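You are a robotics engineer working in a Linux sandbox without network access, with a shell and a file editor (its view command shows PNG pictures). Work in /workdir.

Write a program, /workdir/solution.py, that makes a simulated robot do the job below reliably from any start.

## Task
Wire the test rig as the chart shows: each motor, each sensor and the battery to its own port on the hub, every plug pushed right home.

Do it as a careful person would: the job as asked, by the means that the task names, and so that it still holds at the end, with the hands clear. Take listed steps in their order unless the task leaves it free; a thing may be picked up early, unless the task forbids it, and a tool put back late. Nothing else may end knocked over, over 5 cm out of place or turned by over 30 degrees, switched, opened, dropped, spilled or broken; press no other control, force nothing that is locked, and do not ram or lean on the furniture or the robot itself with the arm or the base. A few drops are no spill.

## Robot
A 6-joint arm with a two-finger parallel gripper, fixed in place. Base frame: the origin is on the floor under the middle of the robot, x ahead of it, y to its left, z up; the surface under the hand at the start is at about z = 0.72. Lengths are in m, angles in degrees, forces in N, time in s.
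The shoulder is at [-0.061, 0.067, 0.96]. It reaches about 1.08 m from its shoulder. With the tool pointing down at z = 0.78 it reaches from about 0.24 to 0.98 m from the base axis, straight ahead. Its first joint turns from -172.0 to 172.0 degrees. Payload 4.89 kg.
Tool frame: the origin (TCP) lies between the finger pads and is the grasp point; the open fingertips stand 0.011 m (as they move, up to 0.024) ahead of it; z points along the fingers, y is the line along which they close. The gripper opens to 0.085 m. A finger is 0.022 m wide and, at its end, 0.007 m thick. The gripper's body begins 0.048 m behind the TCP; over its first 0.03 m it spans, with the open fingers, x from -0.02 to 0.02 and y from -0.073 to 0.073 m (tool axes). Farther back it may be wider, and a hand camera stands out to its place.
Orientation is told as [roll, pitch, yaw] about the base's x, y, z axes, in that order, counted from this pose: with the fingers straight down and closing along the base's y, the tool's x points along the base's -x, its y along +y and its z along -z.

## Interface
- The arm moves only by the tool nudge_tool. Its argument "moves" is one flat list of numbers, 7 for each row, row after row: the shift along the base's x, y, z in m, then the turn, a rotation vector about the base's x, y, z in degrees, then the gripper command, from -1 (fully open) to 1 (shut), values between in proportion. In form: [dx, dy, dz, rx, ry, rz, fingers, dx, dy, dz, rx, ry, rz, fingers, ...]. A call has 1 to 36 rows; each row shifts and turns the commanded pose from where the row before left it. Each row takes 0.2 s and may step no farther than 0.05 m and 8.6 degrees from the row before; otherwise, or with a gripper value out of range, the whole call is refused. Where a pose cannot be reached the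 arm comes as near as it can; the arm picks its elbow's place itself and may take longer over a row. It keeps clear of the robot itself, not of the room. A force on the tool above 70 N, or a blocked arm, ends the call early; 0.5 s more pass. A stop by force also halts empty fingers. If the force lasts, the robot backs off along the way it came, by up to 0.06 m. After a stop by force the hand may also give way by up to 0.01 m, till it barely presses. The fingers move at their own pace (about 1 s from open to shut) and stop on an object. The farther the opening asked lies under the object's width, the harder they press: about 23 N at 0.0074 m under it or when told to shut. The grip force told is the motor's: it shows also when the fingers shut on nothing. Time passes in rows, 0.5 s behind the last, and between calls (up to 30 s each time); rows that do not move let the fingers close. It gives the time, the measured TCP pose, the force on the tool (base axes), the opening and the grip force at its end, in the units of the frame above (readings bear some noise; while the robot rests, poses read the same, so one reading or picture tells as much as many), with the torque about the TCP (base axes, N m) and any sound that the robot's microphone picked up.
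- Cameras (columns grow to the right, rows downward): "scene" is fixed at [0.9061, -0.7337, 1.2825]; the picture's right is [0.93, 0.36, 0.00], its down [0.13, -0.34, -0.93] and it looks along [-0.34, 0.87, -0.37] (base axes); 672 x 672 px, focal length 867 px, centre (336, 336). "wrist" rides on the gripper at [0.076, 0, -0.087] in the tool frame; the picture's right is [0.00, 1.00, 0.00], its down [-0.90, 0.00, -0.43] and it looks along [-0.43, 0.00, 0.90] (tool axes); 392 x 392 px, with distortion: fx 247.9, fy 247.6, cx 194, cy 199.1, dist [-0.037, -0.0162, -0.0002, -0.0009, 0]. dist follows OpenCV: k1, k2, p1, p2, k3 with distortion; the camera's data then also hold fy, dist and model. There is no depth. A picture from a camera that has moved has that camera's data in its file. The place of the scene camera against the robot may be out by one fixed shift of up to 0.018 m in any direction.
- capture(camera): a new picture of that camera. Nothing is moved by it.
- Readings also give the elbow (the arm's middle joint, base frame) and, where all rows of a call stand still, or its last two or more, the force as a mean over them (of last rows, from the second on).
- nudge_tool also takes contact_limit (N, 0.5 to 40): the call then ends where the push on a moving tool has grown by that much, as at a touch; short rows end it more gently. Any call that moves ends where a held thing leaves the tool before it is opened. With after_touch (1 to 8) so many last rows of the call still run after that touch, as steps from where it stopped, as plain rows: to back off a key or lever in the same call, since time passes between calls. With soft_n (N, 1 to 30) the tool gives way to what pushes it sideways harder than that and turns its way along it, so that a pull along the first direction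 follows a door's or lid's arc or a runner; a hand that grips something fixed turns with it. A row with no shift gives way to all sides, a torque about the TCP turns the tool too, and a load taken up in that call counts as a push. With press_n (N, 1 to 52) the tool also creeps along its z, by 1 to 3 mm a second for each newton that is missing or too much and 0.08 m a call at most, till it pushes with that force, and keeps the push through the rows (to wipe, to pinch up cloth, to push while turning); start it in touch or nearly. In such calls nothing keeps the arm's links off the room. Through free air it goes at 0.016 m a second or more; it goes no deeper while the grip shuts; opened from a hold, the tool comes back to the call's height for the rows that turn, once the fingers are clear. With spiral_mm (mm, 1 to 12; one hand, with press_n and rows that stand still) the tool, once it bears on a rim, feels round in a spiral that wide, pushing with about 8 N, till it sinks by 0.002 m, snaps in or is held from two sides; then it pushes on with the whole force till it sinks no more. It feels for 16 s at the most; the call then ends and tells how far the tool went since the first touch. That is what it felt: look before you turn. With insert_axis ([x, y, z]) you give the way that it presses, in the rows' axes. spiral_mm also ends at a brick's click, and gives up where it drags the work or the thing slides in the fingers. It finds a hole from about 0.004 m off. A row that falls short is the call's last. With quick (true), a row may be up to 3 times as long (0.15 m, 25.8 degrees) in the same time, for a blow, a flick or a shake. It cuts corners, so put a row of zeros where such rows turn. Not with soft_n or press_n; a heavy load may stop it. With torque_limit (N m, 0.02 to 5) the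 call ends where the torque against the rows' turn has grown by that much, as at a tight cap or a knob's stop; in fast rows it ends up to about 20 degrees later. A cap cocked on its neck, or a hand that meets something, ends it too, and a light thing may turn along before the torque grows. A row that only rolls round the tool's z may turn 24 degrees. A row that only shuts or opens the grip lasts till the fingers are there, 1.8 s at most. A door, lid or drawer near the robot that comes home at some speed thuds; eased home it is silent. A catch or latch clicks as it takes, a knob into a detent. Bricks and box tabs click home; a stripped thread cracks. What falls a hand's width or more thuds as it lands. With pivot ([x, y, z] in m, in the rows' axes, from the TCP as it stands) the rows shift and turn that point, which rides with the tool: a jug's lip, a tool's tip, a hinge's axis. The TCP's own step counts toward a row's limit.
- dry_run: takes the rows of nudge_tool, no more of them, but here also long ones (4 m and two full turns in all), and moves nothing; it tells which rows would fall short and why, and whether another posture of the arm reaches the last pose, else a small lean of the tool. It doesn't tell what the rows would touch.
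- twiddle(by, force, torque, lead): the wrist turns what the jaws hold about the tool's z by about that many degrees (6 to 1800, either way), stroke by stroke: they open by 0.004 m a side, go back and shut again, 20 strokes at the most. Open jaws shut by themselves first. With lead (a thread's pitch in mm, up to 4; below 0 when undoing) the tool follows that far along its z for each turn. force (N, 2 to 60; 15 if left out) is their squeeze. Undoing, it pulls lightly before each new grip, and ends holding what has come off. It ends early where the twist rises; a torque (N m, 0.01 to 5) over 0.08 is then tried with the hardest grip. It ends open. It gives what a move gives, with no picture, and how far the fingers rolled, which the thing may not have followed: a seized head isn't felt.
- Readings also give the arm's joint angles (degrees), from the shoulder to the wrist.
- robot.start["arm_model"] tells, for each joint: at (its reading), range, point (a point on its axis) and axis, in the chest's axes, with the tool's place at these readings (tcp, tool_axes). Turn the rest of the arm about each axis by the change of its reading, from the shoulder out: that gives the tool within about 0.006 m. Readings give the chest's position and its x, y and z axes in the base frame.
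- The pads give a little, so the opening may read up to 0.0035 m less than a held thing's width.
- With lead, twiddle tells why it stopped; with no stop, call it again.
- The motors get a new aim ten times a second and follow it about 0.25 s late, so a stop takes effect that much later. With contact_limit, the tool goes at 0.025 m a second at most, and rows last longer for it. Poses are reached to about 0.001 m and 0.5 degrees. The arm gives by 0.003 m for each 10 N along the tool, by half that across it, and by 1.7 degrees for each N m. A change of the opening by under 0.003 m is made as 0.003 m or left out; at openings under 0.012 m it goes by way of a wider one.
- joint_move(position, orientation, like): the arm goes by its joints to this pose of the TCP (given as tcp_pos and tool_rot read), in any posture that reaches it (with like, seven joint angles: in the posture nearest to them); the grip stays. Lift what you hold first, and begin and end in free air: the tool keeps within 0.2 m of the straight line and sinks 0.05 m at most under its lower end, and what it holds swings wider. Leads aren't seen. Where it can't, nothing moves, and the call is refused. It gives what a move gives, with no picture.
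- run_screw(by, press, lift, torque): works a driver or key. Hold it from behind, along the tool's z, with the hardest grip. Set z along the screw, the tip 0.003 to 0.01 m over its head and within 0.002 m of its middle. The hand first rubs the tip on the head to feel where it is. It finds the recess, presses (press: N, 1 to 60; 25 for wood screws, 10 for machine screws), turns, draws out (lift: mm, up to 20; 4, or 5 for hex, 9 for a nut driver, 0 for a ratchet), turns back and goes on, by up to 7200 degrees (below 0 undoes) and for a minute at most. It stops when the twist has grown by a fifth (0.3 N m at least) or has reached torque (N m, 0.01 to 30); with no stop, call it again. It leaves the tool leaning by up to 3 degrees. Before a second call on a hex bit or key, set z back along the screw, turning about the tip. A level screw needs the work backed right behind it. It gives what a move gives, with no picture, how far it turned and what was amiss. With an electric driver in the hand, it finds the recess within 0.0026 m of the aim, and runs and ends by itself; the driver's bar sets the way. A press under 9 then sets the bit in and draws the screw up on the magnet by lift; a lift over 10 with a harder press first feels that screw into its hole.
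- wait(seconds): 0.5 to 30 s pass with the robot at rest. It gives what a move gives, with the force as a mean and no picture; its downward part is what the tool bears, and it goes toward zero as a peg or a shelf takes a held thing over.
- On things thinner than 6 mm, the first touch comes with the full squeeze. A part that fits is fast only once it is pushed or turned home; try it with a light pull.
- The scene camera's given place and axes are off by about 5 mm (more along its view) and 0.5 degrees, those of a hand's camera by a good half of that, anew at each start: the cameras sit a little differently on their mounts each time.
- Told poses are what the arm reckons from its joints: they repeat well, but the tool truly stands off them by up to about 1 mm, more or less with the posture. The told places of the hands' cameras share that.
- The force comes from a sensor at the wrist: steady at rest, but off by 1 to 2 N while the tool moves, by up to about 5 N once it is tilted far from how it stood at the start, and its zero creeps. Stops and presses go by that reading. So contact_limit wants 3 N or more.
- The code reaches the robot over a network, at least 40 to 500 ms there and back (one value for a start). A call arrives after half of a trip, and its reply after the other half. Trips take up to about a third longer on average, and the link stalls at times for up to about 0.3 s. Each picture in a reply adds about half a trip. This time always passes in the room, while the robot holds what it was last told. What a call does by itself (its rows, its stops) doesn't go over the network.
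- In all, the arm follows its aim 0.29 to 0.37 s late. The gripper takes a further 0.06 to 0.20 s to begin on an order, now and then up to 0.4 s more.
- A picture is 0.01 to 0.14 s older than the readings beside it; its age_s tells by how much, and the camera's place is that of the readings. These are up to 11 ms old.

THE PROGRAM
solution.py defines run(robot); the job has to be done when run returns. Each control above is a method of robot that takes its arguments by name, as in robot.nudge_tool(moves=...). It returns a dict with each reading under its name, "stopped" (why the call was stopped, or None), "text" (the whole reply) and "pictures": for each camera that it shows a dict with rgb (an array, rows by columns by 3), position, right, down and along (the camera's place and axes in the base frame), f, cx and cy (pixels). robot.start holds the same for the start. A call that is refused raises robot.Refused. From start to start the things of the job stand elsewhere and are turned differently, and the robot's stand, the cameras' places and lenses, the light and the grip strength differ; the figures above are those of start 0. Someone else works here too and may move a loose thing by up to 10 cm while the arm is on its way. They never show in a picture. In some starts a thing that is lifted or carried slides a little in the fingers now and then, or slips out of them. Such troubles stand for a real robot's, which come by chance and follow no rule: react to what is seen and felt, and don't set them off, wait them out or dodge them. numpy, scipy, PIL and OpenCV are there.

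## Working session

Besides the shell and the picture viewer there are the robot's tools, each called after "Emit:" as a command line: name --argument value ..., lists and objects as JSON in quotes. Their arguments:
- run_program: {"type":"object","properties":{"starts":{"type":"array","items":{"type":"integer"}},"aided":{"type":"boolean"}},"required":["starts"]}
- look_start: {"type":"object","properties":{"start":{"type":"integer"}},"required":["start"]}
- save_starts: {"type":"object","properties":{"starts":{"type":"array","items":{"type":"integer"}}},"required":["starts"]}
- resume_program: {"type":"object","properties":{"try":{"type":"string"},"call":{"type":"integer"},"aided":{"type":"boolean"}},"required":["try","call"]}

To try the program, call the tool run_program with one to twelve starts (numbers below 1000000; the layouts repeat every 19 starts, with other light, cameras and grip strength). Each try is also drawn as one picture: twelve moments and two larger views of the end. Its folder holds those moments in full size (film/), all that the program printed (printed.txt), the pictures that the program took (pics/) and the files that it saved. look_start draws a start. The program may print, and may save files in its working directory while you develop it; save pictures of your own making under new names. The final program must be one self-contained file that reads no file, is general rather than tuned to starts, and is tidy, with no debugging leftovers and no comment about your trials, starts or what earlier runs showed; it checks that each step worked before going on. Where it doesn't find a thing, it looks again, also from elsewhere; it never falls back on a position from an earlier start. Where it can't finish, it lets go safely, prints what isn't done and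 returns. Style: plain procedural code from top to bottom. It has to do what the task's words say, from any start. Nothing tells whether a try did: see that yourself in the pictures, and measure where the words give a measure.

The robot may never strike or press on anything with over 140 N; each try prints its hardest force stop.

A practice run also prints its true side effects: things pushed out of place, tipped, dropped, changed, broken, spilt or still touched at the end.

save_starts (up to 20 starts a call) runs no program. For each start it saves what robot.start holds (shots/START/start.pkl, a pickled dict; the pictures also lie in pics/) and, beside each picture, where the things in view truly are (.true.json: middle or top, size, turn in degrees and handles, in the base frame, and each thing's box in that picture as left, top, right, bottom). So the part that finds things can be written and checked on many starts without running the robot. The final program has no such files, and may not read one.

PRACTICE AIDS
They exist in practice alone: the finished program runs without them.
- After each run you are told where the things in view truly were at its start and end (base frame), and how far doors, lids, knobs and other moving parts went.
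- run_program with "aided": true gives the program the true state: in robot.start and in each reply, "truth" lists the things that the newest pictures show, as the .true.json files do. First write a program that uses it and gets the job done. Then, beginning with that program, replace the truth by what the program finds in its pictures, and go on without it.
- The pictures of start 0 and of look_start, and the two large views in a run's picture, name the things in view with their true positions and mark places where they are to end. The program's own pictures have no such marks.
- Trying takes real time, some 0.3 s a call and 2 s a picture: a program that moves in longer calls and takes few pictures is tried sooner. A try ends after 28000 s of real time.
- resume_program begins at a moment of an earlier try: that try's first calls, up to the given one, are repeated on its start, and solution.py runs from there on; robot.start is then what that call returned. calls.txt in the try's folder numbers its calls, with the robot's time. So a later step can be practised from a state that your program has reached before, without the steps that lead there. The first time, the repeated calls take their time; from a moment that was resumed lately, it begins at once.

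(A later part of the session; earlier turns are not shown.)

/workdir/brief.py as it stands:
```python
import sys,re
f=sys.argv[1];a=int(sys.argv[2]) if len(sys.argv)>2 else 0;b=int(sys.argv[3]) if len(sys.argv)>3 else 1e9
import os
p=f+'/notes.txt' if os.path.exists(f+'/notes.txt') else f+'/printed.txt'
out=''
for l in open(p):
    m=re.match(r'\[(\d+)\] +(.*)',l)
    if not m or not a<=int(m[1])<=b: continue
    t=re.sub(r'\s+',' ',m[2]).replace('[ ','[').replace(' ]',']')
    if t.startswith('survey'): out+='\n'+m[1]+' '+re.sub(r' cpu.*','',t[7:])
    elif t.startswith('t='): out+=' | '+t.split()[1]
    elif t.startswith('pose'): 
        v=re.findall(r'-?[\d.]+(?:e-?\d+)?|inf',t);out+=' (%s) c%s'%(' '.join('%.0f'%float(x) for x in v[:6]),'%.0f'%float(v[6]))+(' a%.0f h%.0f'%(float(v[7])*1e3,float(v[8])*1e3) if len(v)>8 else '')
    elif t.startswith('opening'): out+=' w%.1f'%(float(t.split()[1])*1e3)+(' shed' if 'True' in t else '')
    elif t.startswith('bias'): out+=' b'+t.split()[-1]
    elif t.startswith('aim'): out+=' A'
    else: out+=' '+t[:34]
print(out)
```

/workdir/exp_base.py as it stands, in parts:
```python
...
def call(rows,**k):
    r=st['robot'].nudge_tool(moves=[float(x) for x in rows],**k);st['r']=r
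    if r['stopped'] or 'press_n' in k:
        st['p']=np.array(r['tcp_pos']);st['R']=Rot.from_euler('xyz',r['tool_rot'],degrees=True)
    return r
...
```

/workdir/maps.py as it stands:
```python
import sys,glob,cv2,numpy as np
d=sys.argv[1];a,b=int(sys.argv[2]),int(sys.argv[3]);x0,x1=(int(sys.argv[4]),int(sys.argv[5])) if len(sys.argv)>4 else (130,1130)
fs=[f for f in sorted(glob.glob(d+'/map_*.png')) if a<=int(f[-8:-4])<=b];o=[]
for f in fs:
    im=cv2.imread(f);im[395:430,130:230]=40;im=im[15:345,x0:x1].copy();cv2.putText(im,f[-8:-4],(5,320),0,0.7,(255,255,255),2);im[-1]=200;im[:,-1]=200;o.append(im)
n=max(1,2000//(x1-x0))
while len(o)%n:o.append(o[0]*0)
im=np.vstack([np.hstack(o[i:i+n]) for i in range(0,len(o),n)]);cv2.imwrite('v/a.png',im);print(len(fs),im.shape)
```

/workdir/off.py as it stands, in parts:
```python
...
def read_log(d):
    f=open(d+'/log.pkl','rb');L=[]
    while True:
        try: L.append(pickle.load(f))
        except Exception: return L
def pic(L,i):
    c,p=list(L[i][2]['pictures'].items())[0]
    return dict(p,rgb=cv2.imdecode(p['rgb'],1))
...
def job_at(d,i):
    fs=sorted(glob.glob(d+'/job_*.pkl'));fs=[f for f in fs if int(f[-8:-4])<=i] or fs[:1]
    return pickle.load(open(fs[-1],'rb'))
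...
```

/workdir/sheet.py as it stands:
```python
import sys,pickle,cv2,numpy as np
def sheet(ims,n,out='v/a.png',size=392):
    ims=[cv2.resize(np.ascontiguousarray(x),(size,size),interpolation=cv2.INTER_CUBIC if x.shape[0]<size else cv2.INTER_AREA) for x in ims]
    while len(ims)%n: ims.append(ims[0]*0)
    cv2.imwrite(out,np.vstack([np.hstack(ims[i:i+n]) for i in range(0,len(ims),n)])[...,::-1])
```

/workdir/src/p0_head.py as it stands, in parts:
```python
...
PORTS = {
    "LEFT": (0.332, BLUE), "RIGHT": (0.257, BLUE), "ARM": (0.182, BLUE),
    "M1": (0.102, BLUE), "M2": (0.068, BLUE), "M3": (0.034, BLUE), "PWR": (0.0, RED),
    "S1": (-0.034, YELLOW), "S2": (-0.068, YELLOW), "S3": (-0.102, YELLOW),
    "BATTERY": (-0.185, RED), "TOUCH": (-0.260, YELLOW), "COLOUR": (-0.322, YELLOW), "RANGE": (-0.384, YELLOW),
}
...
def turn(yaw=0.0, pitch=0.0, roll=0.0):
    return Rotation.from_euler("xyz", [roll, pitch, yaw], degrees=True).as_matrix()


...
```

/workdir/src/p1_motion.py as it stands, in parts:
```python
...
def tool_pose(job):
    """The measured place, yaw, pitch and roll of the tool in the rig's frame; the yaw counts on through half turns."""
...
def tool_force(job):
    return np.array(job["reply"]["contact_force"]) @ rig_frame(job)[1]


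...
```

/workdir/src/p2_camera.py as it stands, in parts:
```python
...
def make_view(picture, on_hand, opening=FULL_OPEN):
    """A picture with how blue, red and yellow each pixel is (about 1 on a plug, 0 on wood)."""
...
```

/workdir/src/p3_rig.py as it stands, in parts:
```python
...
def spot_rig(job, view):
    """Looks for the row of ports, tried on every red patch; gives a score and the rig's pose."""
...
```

View /workdir/v/a.png

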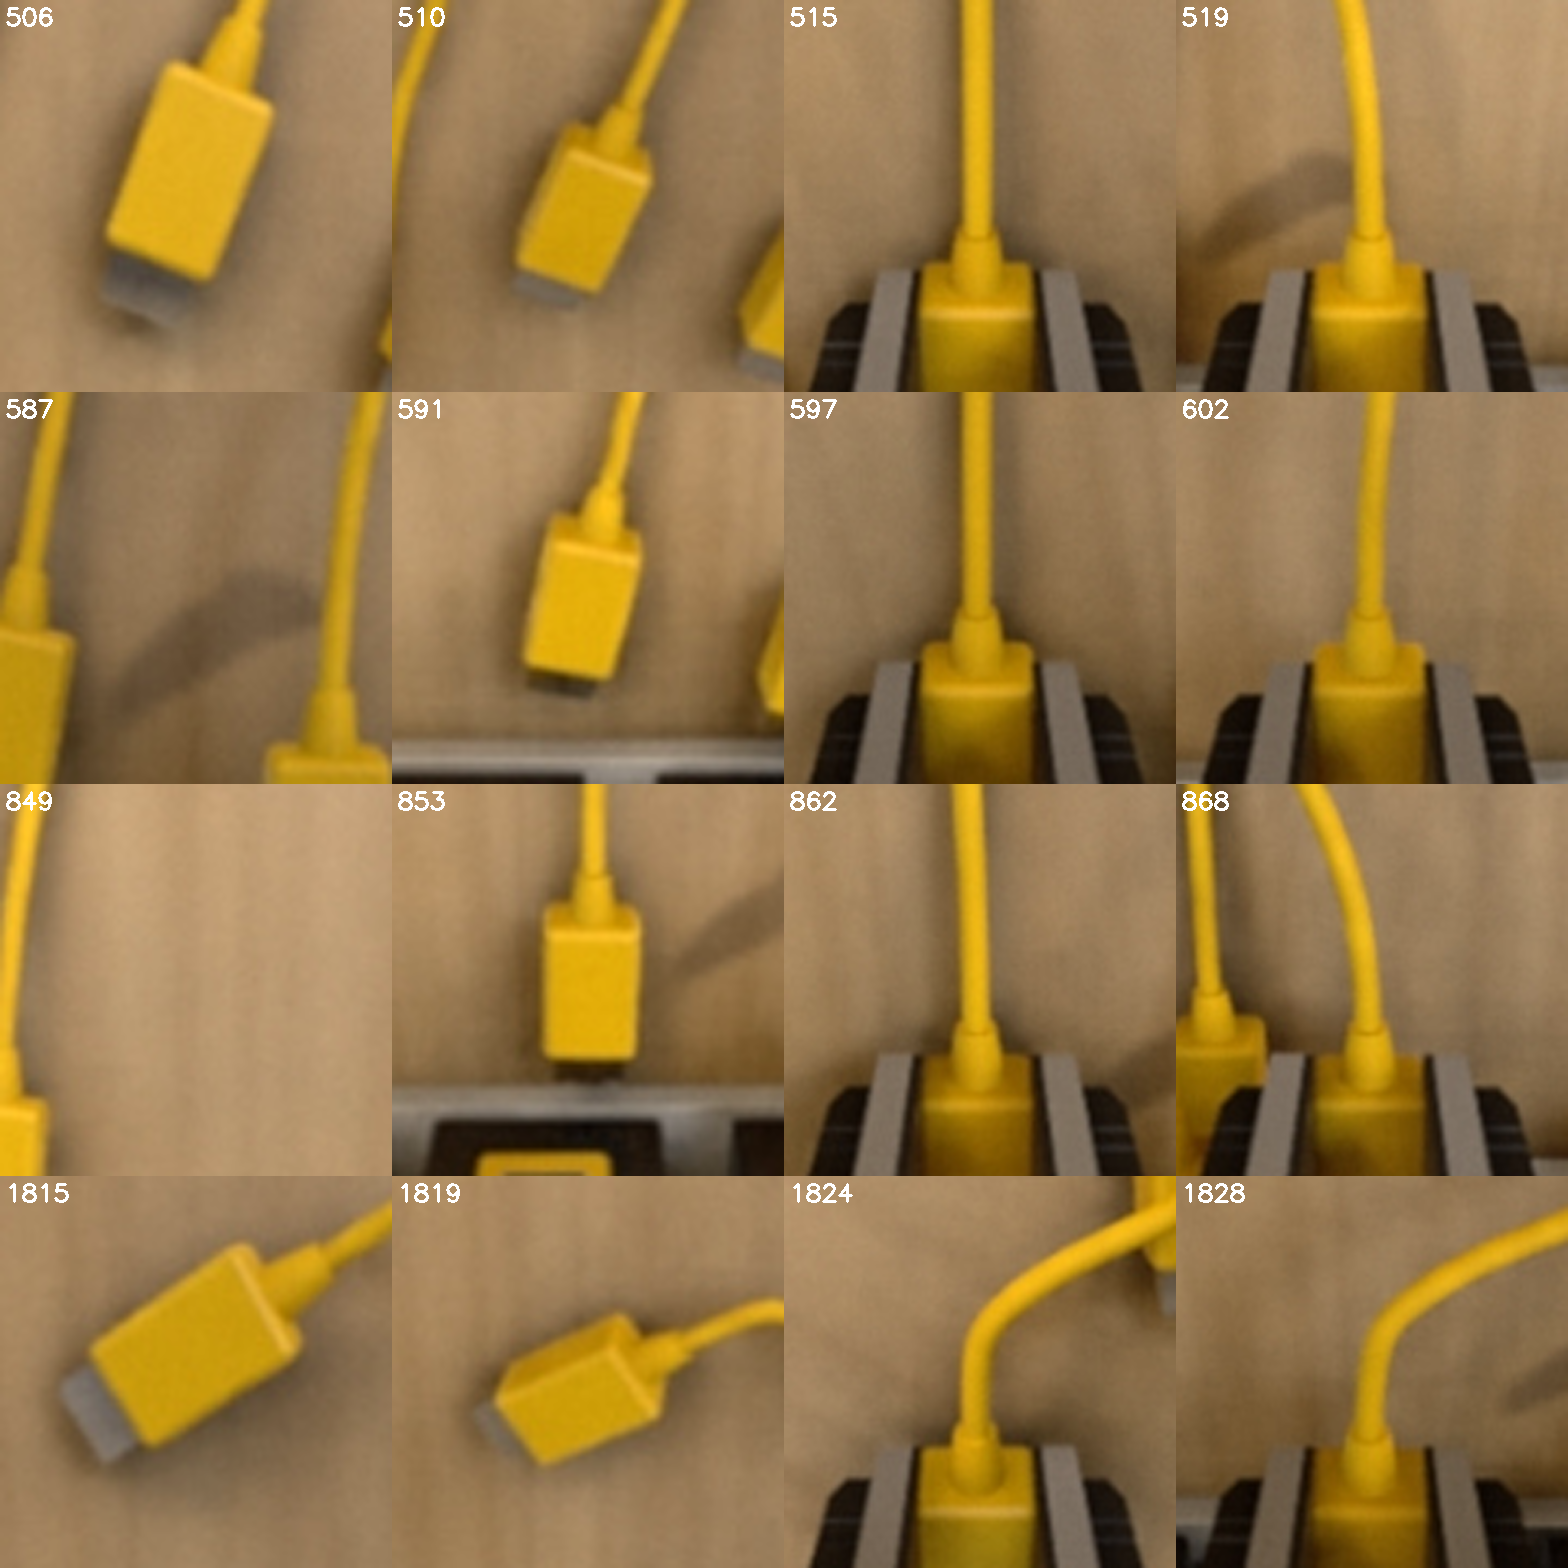

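```bash
cd /workdir; for s in 0 2 12; do python3 brief.py runs/008_start$s | sed -E 's/[BRY]\[([0-9., ]*)\] m/[\1]/g; s/3\.[0-9],? ?//g; s/\[\] //g'; done; cat > calls.py <<'E'
exec(open('off.py').read())
d=sys.argv[1];L=read_log(d)
for i in range(int(sys.argv[2]),int(sys.argv[3])+1):
    n,k,r=L[i]
    if n=='nudge_tool':
        job=job_at(d,i);job['reply']=r
        x=[l[:90] for l in r['text'].splitlines() if not l.startswith(('t:','tcp','tool_rot','contact_f','mean f','moment','gripper_w','grasp_f','joint','elbow','chest','stopped in row'))]
        print(i,'%.0f'%r['t'],' '.join('%.1f'%v for v in tool_pose(job)*[1e3,1e3,1e3,1,1,1]),'F',' '.join('%.0f'%v for v in tool_force(job)),'w%.1f'%(r['gripper_width']*1e3),k.get('contact_limit',''),'STOP '+r['stopped'][15:50] if r['stopped'] else '',*x)
    else: print(i,n)
E
python3 calls.py runs/008_start15 396 416; python3 calls.py runs/008_start15 1615 1622;  python3 calls.py runs/008_start15 607 607
```

```text
 [('LEFT', 'M2'), ('RIGHT', 'M3'), 
58 10 [2.9]60 [2.7, 2.4]60 | S1 (-115 -24 8 -15 0 0) c1 a-4 h-4 w17.9 b1.0 A
97 8 [2.6, 2.6]54 | COLOUR (-87 -104 8 -8 0 0) c1 a-4 h-4 w17.9 b1.0 A
147 10 [2.8, 2.7]50 [2.6, 2.4]60 | M1 (-64 169 8 6 0 0) c1 a-4 h-4 w17.9 b1.0 A
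189 8 [2.8, 2.6]52 | ARM (-69 218 8 8 0 0) c1 a-4 h-4 w17.9 b1.0 A
235 10 [2.8, 2.7]60 [2.7, 2.4]60 | S2 (-40 -226 8 6 0 0) c3 a-4 h-4 w17.9 b0.98 A
298 18 [2.1, 2.0]45 | RANGE (-36 -276 8 4 0 0) c1 a-4 h-4 w17.9 b0.97 A
369 22 [2.8, 2.3]60 [1.9, 1.6]60 | BATTERY (-44 11 8 -14 0 0) c1 a-4 h-4 w17.9 b0.93 A
409 6 | PWR (-30 77 8 10 0 0) cinf pulled True
439 6 | PWR (-110 158 8 72 0 0) c4 a-6 h-6 w17.9 shed b0.96 A
509 22 [2.8]60 [1.9, 1.6]60 | M2 (-69 309 8 20 0 0) c3 a-4 h-4 w17.9 b0.99 A
549 8 [2.9, 2.6]60 | LEFT (-86 351 8 54 0 0) c1 a-4 h-4 w17.9 b1.0 A
619 22 [2.7]60 [1.9, 1.7]60 | TOUCH (-168 -233 8 -160 0 0) cinf pulled True
681 22 [2.6, 2.2]60 [2.9, 2.2]45 | S3 (-174 -215 8 15 0 0) c46 a-30 h-8 pulled True
722 10 [2.7, 2.4]60 [2.9]60 | TOUCH (-168 -233 8 19 0 0) c1 a-4 h-4 w17.9 shed b0.94 A
765 8 []60 | S3 (-182 -153 8 65 0 0) c3 a-4 h-4 w17.9 shed b1.0 A
812 10 [2.6, 2.3]60 []60 | RIGHT (-135 0 8 99 0 0) cinf pulled True
850 10 []60 | RIGHT (-142 -57 8 98 0 0) c1 a-4 h-4 w17.9 b0.98 A
897 10 [2.9]60 | M3 (-11 22 9 87 5 -4) cinf pulled True
930 8 [2.9]60 | M3 (-12 25 8 86 0 0) cinf pulled True
964 8 []60 | M3 (-29 -55 9 -28 4 3) cinf pulled True
1000 8 []60 | M3 (-86 -24 8 -25 0 0) c3 a-4 h-4 w17.9 b1.0 A
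1043 8 []60 seated 14 t=1600
 [('LEFT', 'M2'), ('RIGHT', 'M3'), 
58 10 []60 []36 | TOUCH (-67 -253 8 1 0 0) c1 a-4 h-4 w18.0 b0.87 A
97 8 [2.6, 2.5]8 | S3 (-54 -200 8 -7 0 0) c1 a-4 h-4 w18.0 b0.96 A
146 12 []60 []43 | PWR (-41 12 8 -1 0 0) c1 a-4 h-4 w18.0 b0.83 A
185 6 | BATTERY (-42 -38 8 2 0 0) c1 a-4 h-4 w18.0 b0.9 A
236 12 []60 []60 | ARM (-101 96 8 -17 0 0) c1 a-4 h-4 w18.0 b0.98 A
275 8 []48 | M1 (-115 47 8 -14 0 0) c1 a-4 h-4 w18.0 b0.92 A
326 12 []60 []60 | COLOUR (-151 -332 8 23 0 0) c1 a-4 h-4 w18.0 b0.97 A
368 8 []55 | S1 (-164 -263 8 55 0 0) c3 a-4 h-4 w18.0 shed b0.98 A
418 12 []60 [2.8]60 | RANGE (-78 -144 8 25 0 0) c1 a-4 h-4 w18.0 b0.93 A
459 8 [2.4]60 | S2 (-95 -99 8 23 0 0) c45 a-26 h-8 pulled False w2.9 shed
499 8 [2.7]60 | S2 (-75 -55 8 47 0 0) c9 a4 h-2 pulled True
534 8 []60 | S2 (-112 -39 8 68 0 0) c3 a-4 h-4 w18.0 b1.0 A
584 12 []60 []60 | M2 (-53 310 8 -28 0 0) c3 a-4 h-4 w18.0 b1.0 A
625 8 []60 | LEFT (-33 341 8 49 0 0) cinf pulled True
657 6 [2.9]60 | LEFT (-71 346 8 57 0 0) c1 a-4 h-4 w18.0 b0.87 A
695 6 []60 | M3 (-150 112 8 -16 0 0) cinf pulled True
728 6 []60 | M3 (-226 110 12 8 -5 11) c16 a-10 h-8 w19.2 shed b0.84 A A A A A A A put down None
801 6 [2.8]60 | M3 (-72 34 8 3 0 0) c3 a-4 h-4 w18.0 b0.97 A
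843 8 []60 | RIGHT (-174 151 8 31 0 0) c18 a-14 h-8 w18.0 shed b0.84 put down stopped in row 9: the for
880 8 []60 | RIGHT (-182 125 8 87 0 0) c9 a0 h-2 w18.0 b0.89 A
921 8 []60 seated 14 t=1552
 [('LEFT', 'M2'), ('RIGHT', 'M3'), 
58 10 []53 [2.4]60 | BATTERY (-112 -15 8 7 0 0) c1 a-4 h-4 w18.1 b0.97 A
93 6 | PWR (-114 34 8 46 0 0) c3 a-4 h-4 w18.1 b0.99 A
140 12 []48 [2.6]60 | RIGHT (-118 221 8 -29 0 0) c1 a-4 h-4 w18.1 b0.98 A
178 6 []49 | M3 (-142 176 8 -23 0 0) c3 a-4 h-4 w18.1 b0.99 A
226 12 []50 [2.6]60 | ARM (-119 130 8 2 0 0) c2 a-4 h-4 w18.1 b1.0 A
262 6 []33 | M1 (-117 80 8 2 0 0) c16 a-8 h-8 w18.1 b1.0
291 6 []51 | M1 (-107 81 8 -16 0 0) c29 a24 h-2 w18.1 b1.0
320 6 []51 | M1 (-103 79 8 -16 0 0) c24 a24 h-2 w18.1 b1.0 A
368 12 []51 [2.6]60 | COLOUR (-170 -233 8 22 0 0) c1 a-4 h-4 w18.1 b0.86 A
408 8 [2.5, 2.4]52 | S1 (-188 -186 8 24 3 -5) c17 a20 h-2 w18.1 shed b0.9
441 8 [2.8, 2.6]49 | S1 (-175 -181 8 53 0 0) c11 a-8 h-8 w18.1 b0.98 A A
499 12 []52 [2.9, 2.8]53 | LEFT (-111 329 8 69 0 0) c1 a-4 h-4 w18.1 b0.84 A
534 6 []60 | M2 (-46 328 8 44 0 0) c30 a-30 h-8 pulled True
565 6 []60 | M2 (-54 277 8 9 0 0) c4 a-4 h-4 w0.0
591 6 []60 | M2 (-54 277 8 9 0 0) c4 a-4 h-4 pulled True
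621 6 []60 | M2 (-77 270 8 -9 0 0) c5 a-8 h-8 w18.1 b0.99 A
671 12 []60 [2.9, 2.8]60 | RANGE (-152 -358 8 26 0 0) c1 a-4 h-4 w18.1 b0.95 A
713 8 [2.9]52 | S2 (-141 -226 8 34 0 0) c11 a0 h-2 w0.0
743 8 []52 | S2 (-137 -218 8 54 0 0) c10 a2 h-2 pulled True
777 8 []57 | S2 (-182 -254 8 66 0 0) c3 a-4 h-4 w18.1 b1.0 A
819 8 []60 | TOUCH (-88 -139 8 18 0 0) c17 a10 h-2 w18.1 b0.79 A
862 8 [2.5]60 | S3 (-108 -94 8 23 0 0) c94 a-8 h-8 pulled True
896 8 []60 | S3 (-186 -99 8 52 0 0) c3 a-4 h-4 w18.1 b0.97 A
935 8 []60 seated 14 t=1534
396 595 -104.5 260.6 65.2 -27.2 0.1 0.0 F 1 -0 0 w25.9  
397 597 -104.9 260.6 29.1 -26.7 0.1 -0.1 F 1 0 1 w25.9 4 
398 598 -104.8 260.5 29.1 -26.7 0.1 -0.1 F 1 0 1 w17.9  
399 capture
400 602 -105.0 260.6 74.4 -26.7 0.1 -0.1 F 1 0 -0 w17.9 6 
401 609 -79.5 82.5 74.1 -2.0 -0.3 0.2 F 1 1 -0 w17.9 6 
402 611 -77.2 67.6 74.3 0.3 -0.3 0.2 F 1 1 -0 w17.9 6 
403 613 -44.3 68.7 57.6 0.3 0.1 -0.1 F 1 -0 -0 w17.9 6 
404 capture
405 615 -37.6 68.2 55.9 -0.1 3.9 -0.2 F 1 0 0 w17.9 6 
406 617 -26.4 67.8 55.9 -0.1 4.0 0.0 F -0 0 -1 w17.9 21 STOP 11: the force on the tool changed b
407 620 -25.3 68.0 55.7 -0.1 4.7 0.1 F -2 2 1 w17.9 32.57600160537366 STOP 8: the force on the tool changed by
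408 622 -39.8 67.5 55.9 -0.1 4.0 0.1 F 1 0 0 w17.9  
409 capture
410 623 -37.5 68.2 57.8 -0.1 3.6 -0.3 F 1 0 0 w17.9 6 
411 626 -26.7 67.9 56.3 -0.1 3.9 0.0 F -0 0 -2 w17.9 21 STOP 11: the force on the tool changed b
412 628 -25.6 68.4 56.9 -0.3 5.0 -0.1 F -3 -0 1 w17.9 32.717245873264076 STOP 8: the force on the tool changed by
413 630 -40.2 68.2 55.8 -0.3 5.1 0.1 F 1 -0 0 w17.9  
414 capture
415 631 -37.8 68.2 54.6 0.2 3.7 -0.1 F 1 0 0 w17.9 6 
416 632 -37.7 68.1 53.6 0.2 3.7 -0.1 F 1 -0 0 w17.9  
1615 2253 -64.2 -100.8 110.0 3.5 0.0 0.0 F 2 0 0 w16.3  
1616 2254 -64.5 -101.5 61.2 3.4 0.0 0.0 F 2 0 0 w16.3  
1617 2257 -63.7 -101.0 25.6 3.4 0.0 0.0 F 1 -0 0 w16.3 4 
1618 2258 -63.7 -101.1 25.3 3.4 0.0 0.0 F 1 -1 0 w2.9  
1619 2260 -66.7 -101.1 26.4 3.4 0.0 0.0 F 0 -0 0 w2.9 6 STOP 3: the force on the tool changed by
1620 2260 -66.9 -101.2 27.2 3.4 0.0 0.0 F 0 -0 -0 w2.9 4 
1621 2262 -66.9 -101.2 27.2 3.4 0.0 0.0 F 1 -0 0 w16.0  
1622 2263 -66.3 -101.4 110.4 3.4 -0.1 0.0 F 1 0 -0 w16.0  
607 913 -32.4 -381.1 54.8 0.4 2.1 -0.6 F 1 -0 -0 w17.9 21  out of reach, approached as far as the arm can: row 3 (row 3: joint 3 at its end (1 is at 
```

```bash
cd /workdir; python3 maps.py runs/008_start0 230 1050
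```

```text
18 (2970, 2000, 3)
```

View /workdir/v/a.png

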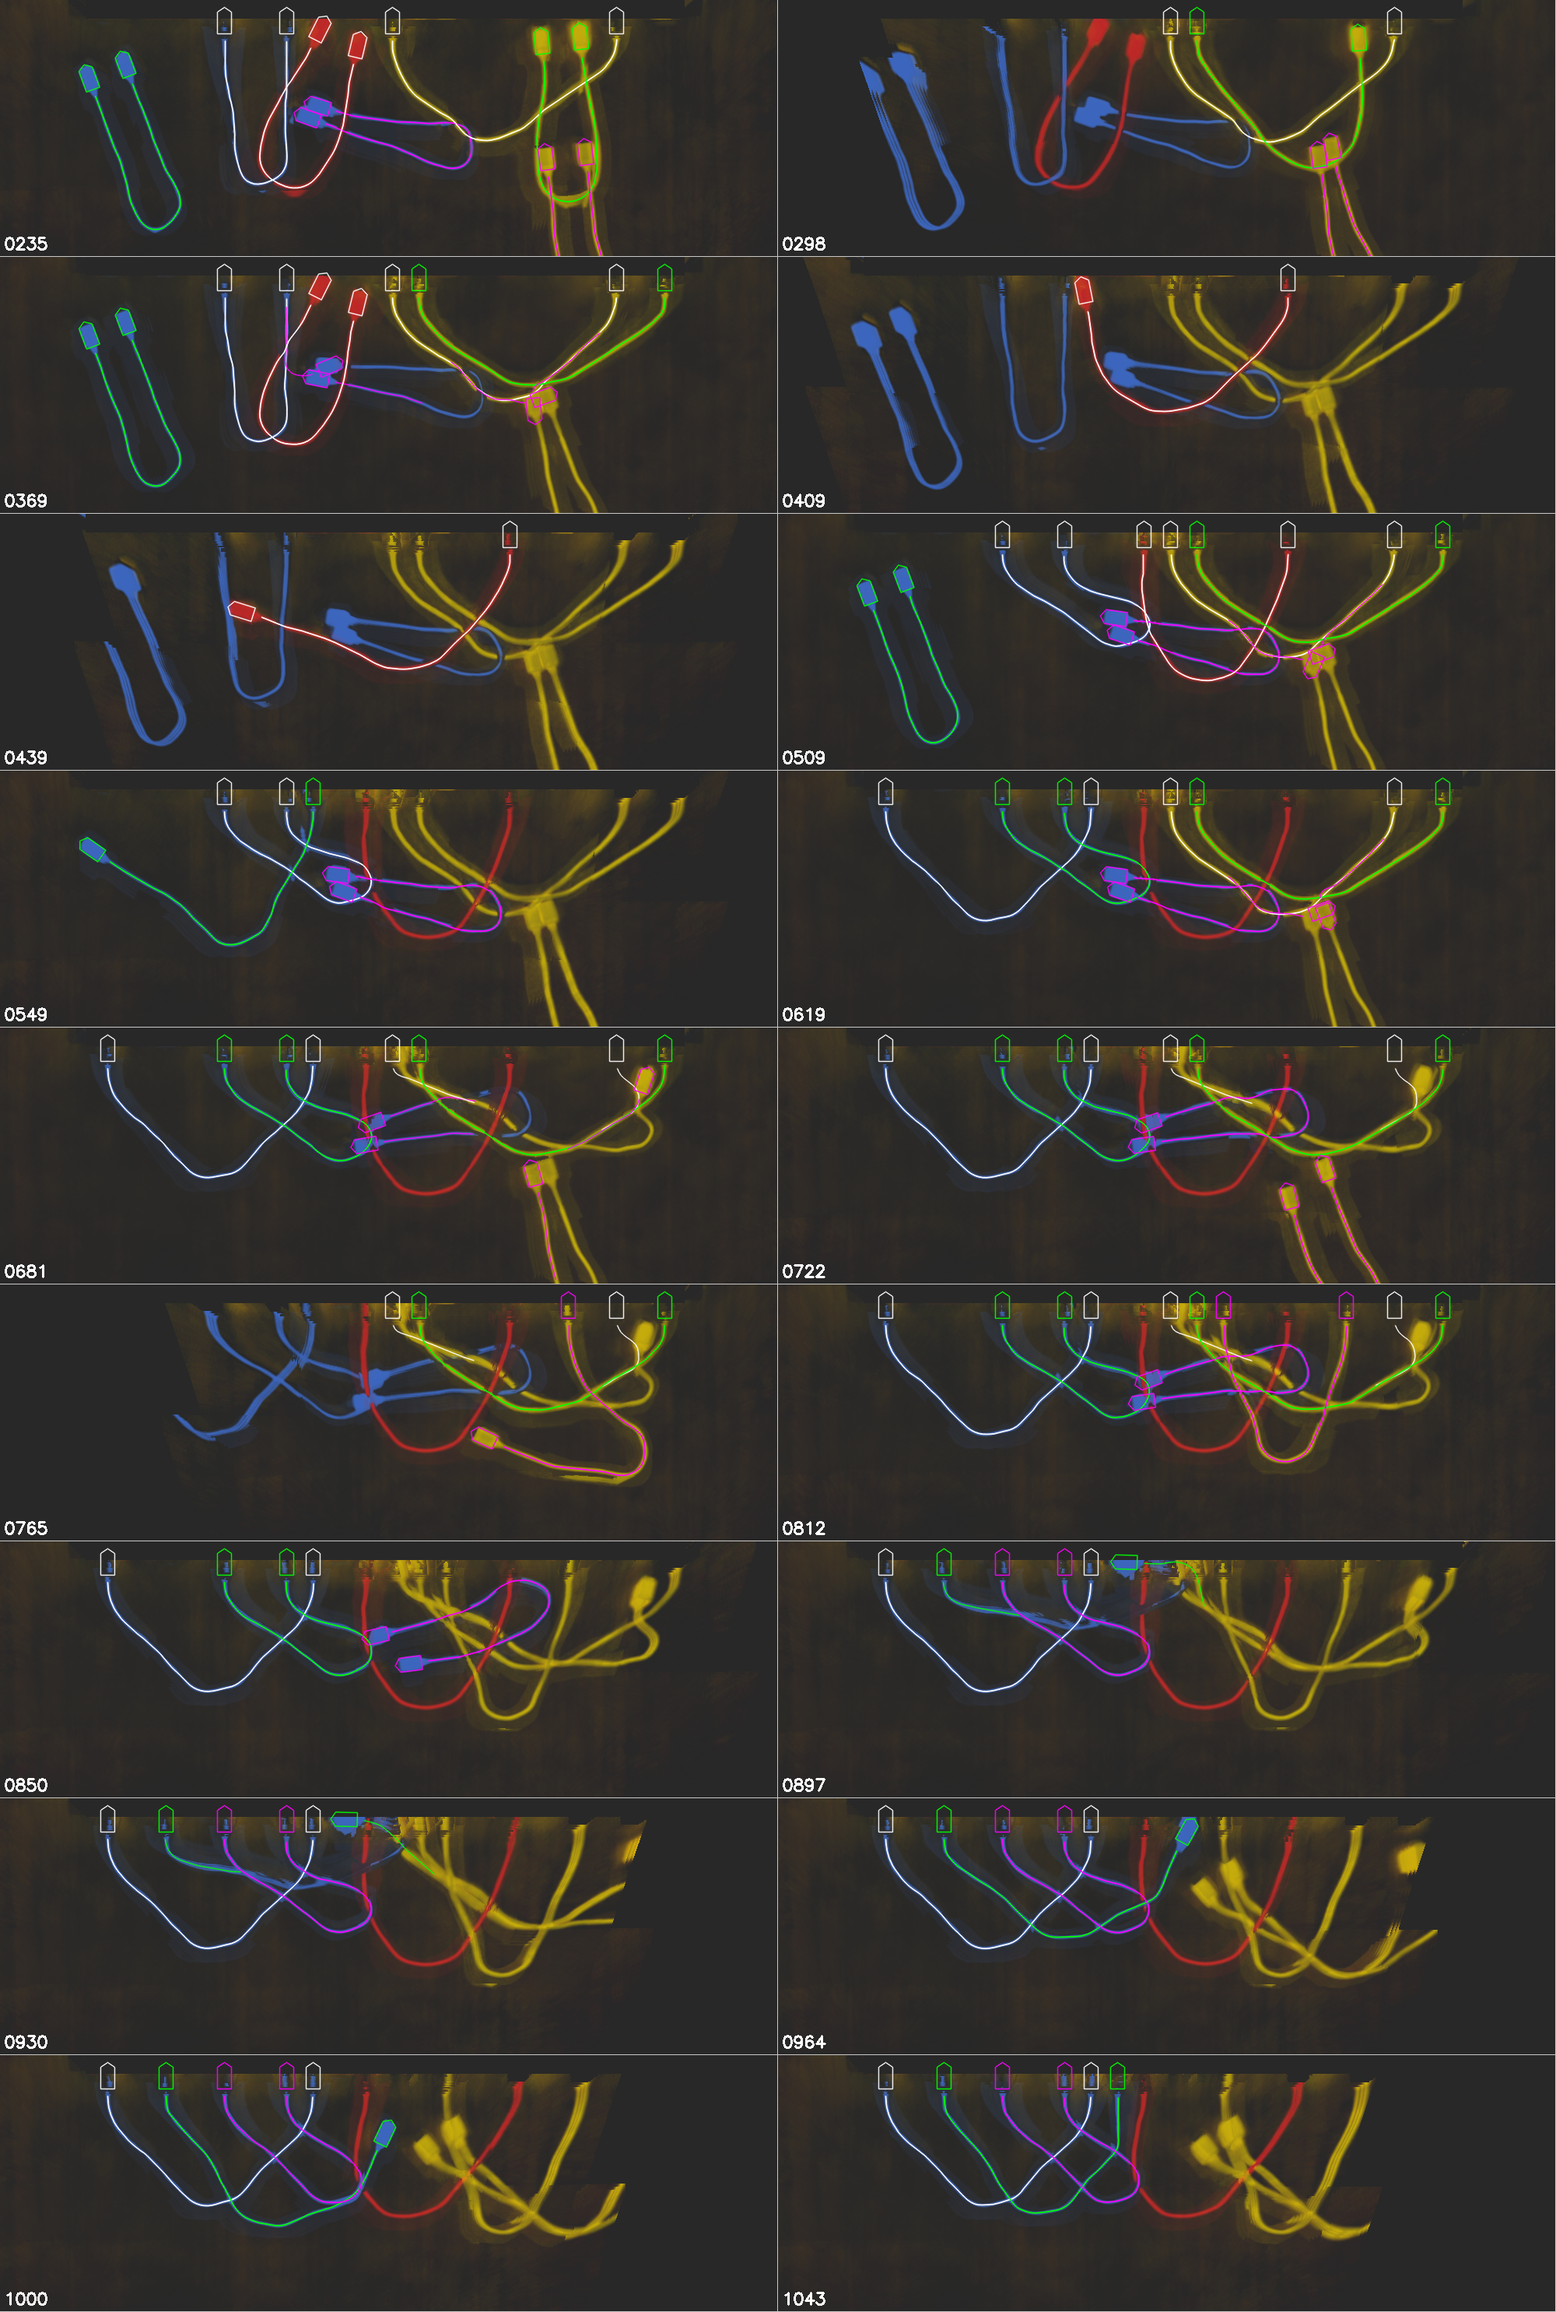

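```bash
cd /workdir; cat > pics.py <<'E'
exec(open('off.py').read())
# usage: pics.py n half run:call[:cx:cy] ...
n=int(sys.argv[1]);h=int(sys.argv[2]);ims=[];Ls={}
for a in sys.argv[3:]:
    p=a.split(':');d=glob.glob('runs/'+p[0])[0] if '_' in p[0] else d
    if '_' in p[0]: p=p[1:]
    if d not in Ls: Ls[d]=read_log(d)
    i=int(p[0])
    while Ls[d][i][0]!='capture': i+=1
    cx,cy=(int(p[1]),int(p[2])) if len(p)>2 else (196,196)
    cx,cy=np.clip([cx,cy],h,392-h)
    im=cv2.resize(pic(Ls[d],i)['rgb'][cy-h:cy+h,cx-h:cx+h][::-1,::-1],(392,392),interpolation=cv2.INTER_CUBIC)
    cv2.putText(im,d[-2:]+':'+str(i),(5,25),0,0.7,(255,255,255),2);ims.append(im)
sheet(ims,n)
E
python3 pics.py 5 100 008_start15:389:196:90 393 399 404 409 008_start2:732:196:90 736 742 748 780 008_start12:569:196:90 573 717:196:90 721 008_start15:1610:196:90 1614 1858 1864 008_start0:901:196:90 905; python3 calls.py runs/008_start2 744 754;  python3 calls.py runs/008_start12 574 578; grep -h "aim 0 0 " runs/008*/printed.txt | awk '{$1="";$2="";$3="";$4="";$5="";print}' | tr -d '[]' | awk '{if ($1*$1+$3*$3>3 || $5*$5>20) print}' | head -30
```

```text
744 1262 -272.9 103.9 74.8 7.5 0.1 -0.1 F 0 -0 -1 w19.2 6 
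745 1270 -104.5 42.7 75.2 1.2 4.4 0.0 F -1 0 0 w19.2 6 
746 1272 -77.6 32.4 74.5 0.2 5.2 -0.1 F -0 0 -0 w19.2 6 
747 1274 -41.2 34.0 58.5 0.2 5.6 0.1 F -0 -1 -1 w19.2 6 
748 capture
749 1276 -36.2 34.6 55.6 -0.3 5.6 0.1 F -0 -0 0 w19.2 6 
750 1278 -35.7 33.1 54.1 0.2 5.6 0.1 F -0 0 0 w19.2  
751 1279 -36.2 34.8 54.4 -0.3 5.6 0.1 F 0 -0 0 w19.2  
752 1280 -35.8 33.5 54.4 0.2 5.1 -0.2 F -0 -0 -0 w19.2  
753 1283 -30.7 33.6 54.3 0.1 6.0 -0.3 F -1 0 -1 w18.7 21 STOP 8: the force on the tool changed by
754 1285 -38.6 33.3 54.6 0.2 5.4 -0.1 F 1 0 -0 w18.7  
574 941 -57.8 276.4 110.8 9.0 -0.2 0.2 F 0 -0 -0 w23.7  
575 943 -57.8 276.7 65.7 8.9 0.1 0.1 F 1 -0 0 w23.7  
576 945 -58.1 276.8 39.5 8.9 0.2 0.0 F -2 -0 1 w23.7 4 STOP 8: the force on the tool changed by
577 946 -58.3 276.8 40.0 8.9 0.1 0.1 F -1 -0 1 w23.7  
578 948 -58.3 276.8 109.3 8.9 0.0 0.1 F 0 0 -1 w23.7  
      1. 0.2 -1.6 -0.3 -3.7 0.2 0.98
     -0.8 0.2 1.7 0.9 4. -0.3 0.99
      0.4 -0.4 -0.2 -0.3 -5.7 0.9 0.92
      0.3 0.1 -1.4 -0.3 9.1 -0.9 0.8
      0.9 -0.1 -1.9 -0.3 -3.5 0.8 1.0
      0.6 0.4 -1.2 0.5 -5.5 -0.3 0.85
      1. 0.4 -1.8 0.3 -1.6 -0.3 0.73
     -0. 0. 0.6 -0.7 -9.6 -0.4 0.95
      0.9 0.5 -1.8 1.5 -6.4 0.1 0.86
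      1.1 -0.1 -0.6 0.8 -6.9 1.3 0.89
      1.4 0.3 -1.3 0.1 -5.2 1.4 0.86
      1.1 -0.3 -1.3 0.5 -5.9 1.6 0.9
```

View /workdir/v/a.png

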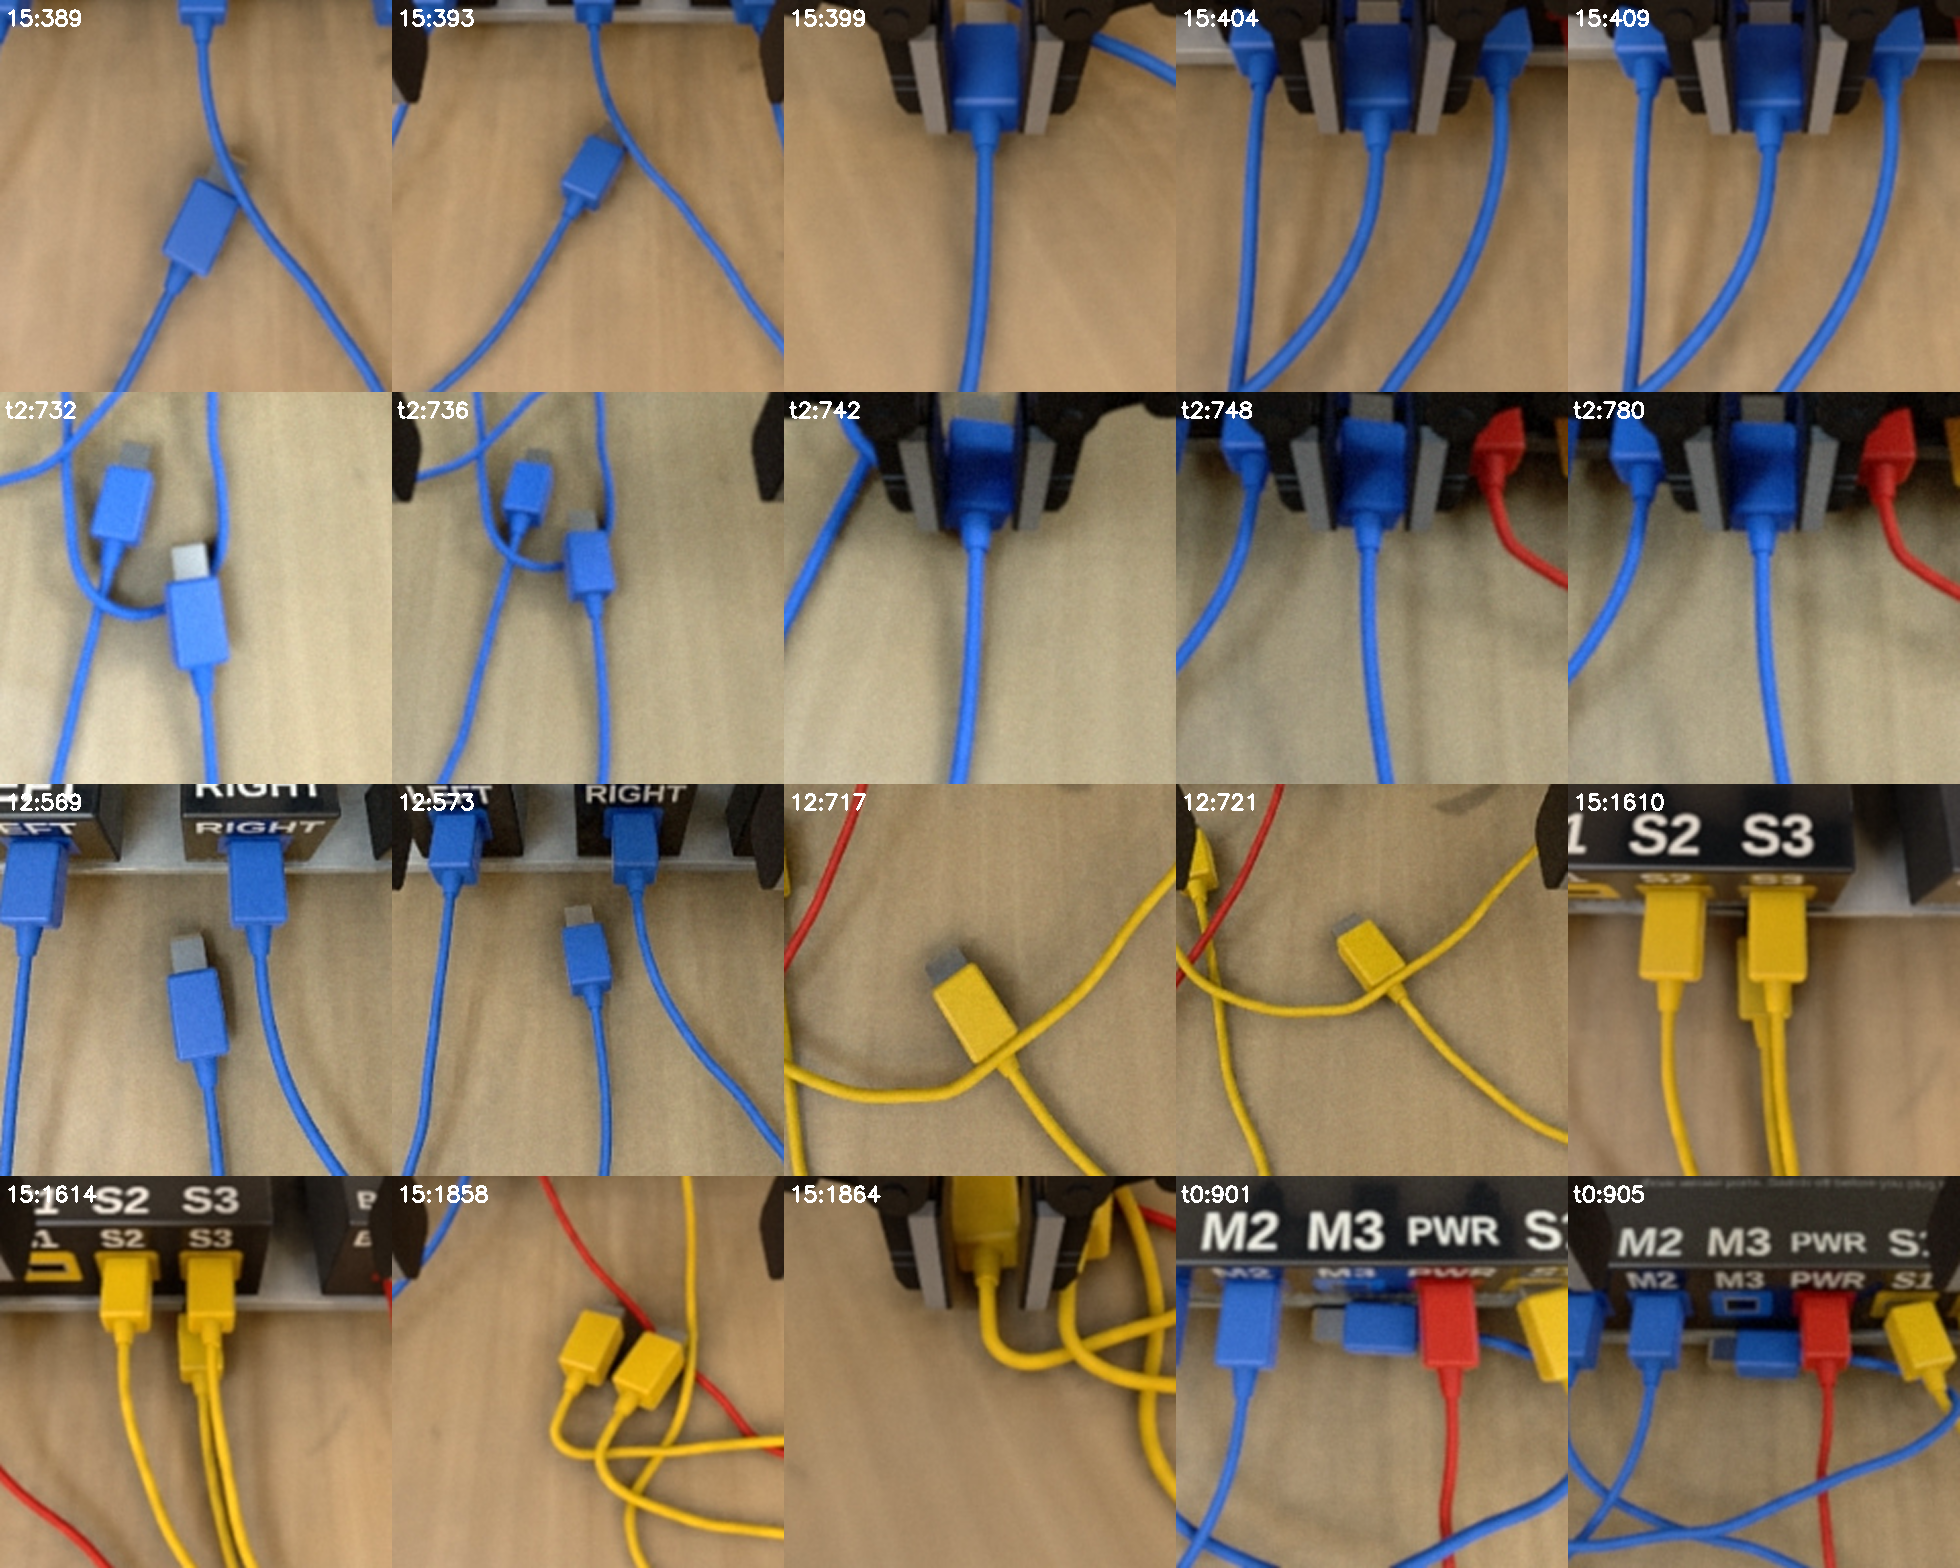

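```bash
cd /workdir; cat > b6.py <<'E'
exec(open('off.py').read())
import json
names={}
for s in range(19):
    st=pickle.load(open(f'shots/{s}/start.pkl','rb'))
    job=dict(rig=np.array([0,0,.72,0.]),mount=np.zeros(6))
    sc,pose=spot_rig(job,make_view(st['pictures']['scene'],False))
    j1=np.array(st['chest position'])+st['arm_model']['point'][0]
    R=turn(pose[3]);d=[np.linalg.norm((pose[:3]+R@[-.016,PORTS[n][0],0]-j1)[:2]) for n in ('LEFT','PWR','RANGE')]
    near=np.linalg.norm((pose[:3]+np.array([[-.25,y,0] for y in np.arange(-.5,.5,.05)])@R.T-j1)[:,:2],axis=1).min()
    print(s,pose.round(3),j1.round(3),np.round(d,3),round(near,2))
for d in glob.glob('runs/008*'):
    for n,k,r in read_log(d):
        for t in r.get('truth') or (): 
            if 'plug' not in t['name'] and 'lead' not in t['name']: names[t['name']]=t
for t in names.values(): print(str(t)[:200])
E
python3 b6.py; python3 calls.py runs/008_start12 722 725
```

```text
0 [ 0.593  0.417  0.72  45.   ] [0.06 0.   0.96] [0.702 0.661 0.805] 0.42
1 [ 0.817 -0.201  0.72  -0.75 ] [0.06 0.   0.96] [0.757 0.768 0.94 ] 0.51
2 [ 0.721  0.451  0.72  45.   ] [0.06 0.   0.96] [0.791 0.784 0.936] 0.54
3 [ 0.675  0.492  0.72  45.   ] [0.06 0.   0.96] [0.805 0.771 0.899] 0.53
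4 [ 0.66   0.474  0.72  45.   ] [ 0.06 -0.    0.96] [0.782 0.749 0.881] 0.51
5 [ 0.713  0.523  0.72  45.   ] [0.06 0.   0.96] [0.85  0.82  0.944] 0.58
6 [ 0.699  0.526  0.72  45.   ] [0.06 0.   0.96] [0.846 0.811 0.931] 0.57
7 [ 0.74   0.399  0.72  44.25 ] [0.06 0.   0.96] [0.763 0.773 0.943] 0.52
8 [ 0.672  0.557  0.72  45.   ] [0.06 0.   0.96] [0.862 0.812 0.915] 0.58
9 [ 0.706  0.538  0.72  45.   ] [0.06 0.   0.96] [0.86  0.824 0.941] 0.59
10 [ 0.659  0.564  0.72  45.75 ] [0.06 0.   0.96] [0.859 0.807 0.909] 0.57
11 [ 0.656  0.553  0.72  45.75 ] [ 0.06 -0.    0.96] [0.848 0.797 0.903] 0.56
12 [ 0.61  0.49  0.72 45.75] [0.06 0.   0.96] [0.771 0.721 0.841] 0.48
13 [ 0.642  0.6    0.72  45.   ] [0.06 0.   0.96] [0.889 0.82  0.9  ] 0.59
14 [ 0.547  0.459  0.72  45.   ] [0.06 0.   0.96] [0.724 0.654 0.768] 0.42
15 [ 0.697  0.525  0.72  45.   ] [0.06 0.   0.96] [0.844 0.81  0.93 ] 0.57
16 [ 0.668  0.345  0.72  45.   ] [ 0.06 -0.    0.96] [0.674 0.684 0.871] 0.42
17 [ 0.641  0.594  0.72  45.   ] [0.06 0.   0.96] [0.883 0.815 0.897] 0.58
18 [ 0.622  0.428  0.72  45.75 ] [ 0.06 -0.    0.96] [0.72  0.691 0.839] 0.45
722 1186 -141.2 -226.0 110.4 34.1 0.1 -0.2 F 1 -0 -0 w25.5  
723 1188 -141.2 -226.2 65.2 34.0 0.1 -0.2 F 1 -0 -0 w25.5  
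724 1190 -141.6 -226.0 37.6 34.0 0.0 -0.1 F 1 -0 1 w25.5 4 STOP 8: the force on the tool changed by
725 1191 -141.6 -226.0 37.7 34.0 -0.1 -0.1 F 1 -0 1 w25.5  
```

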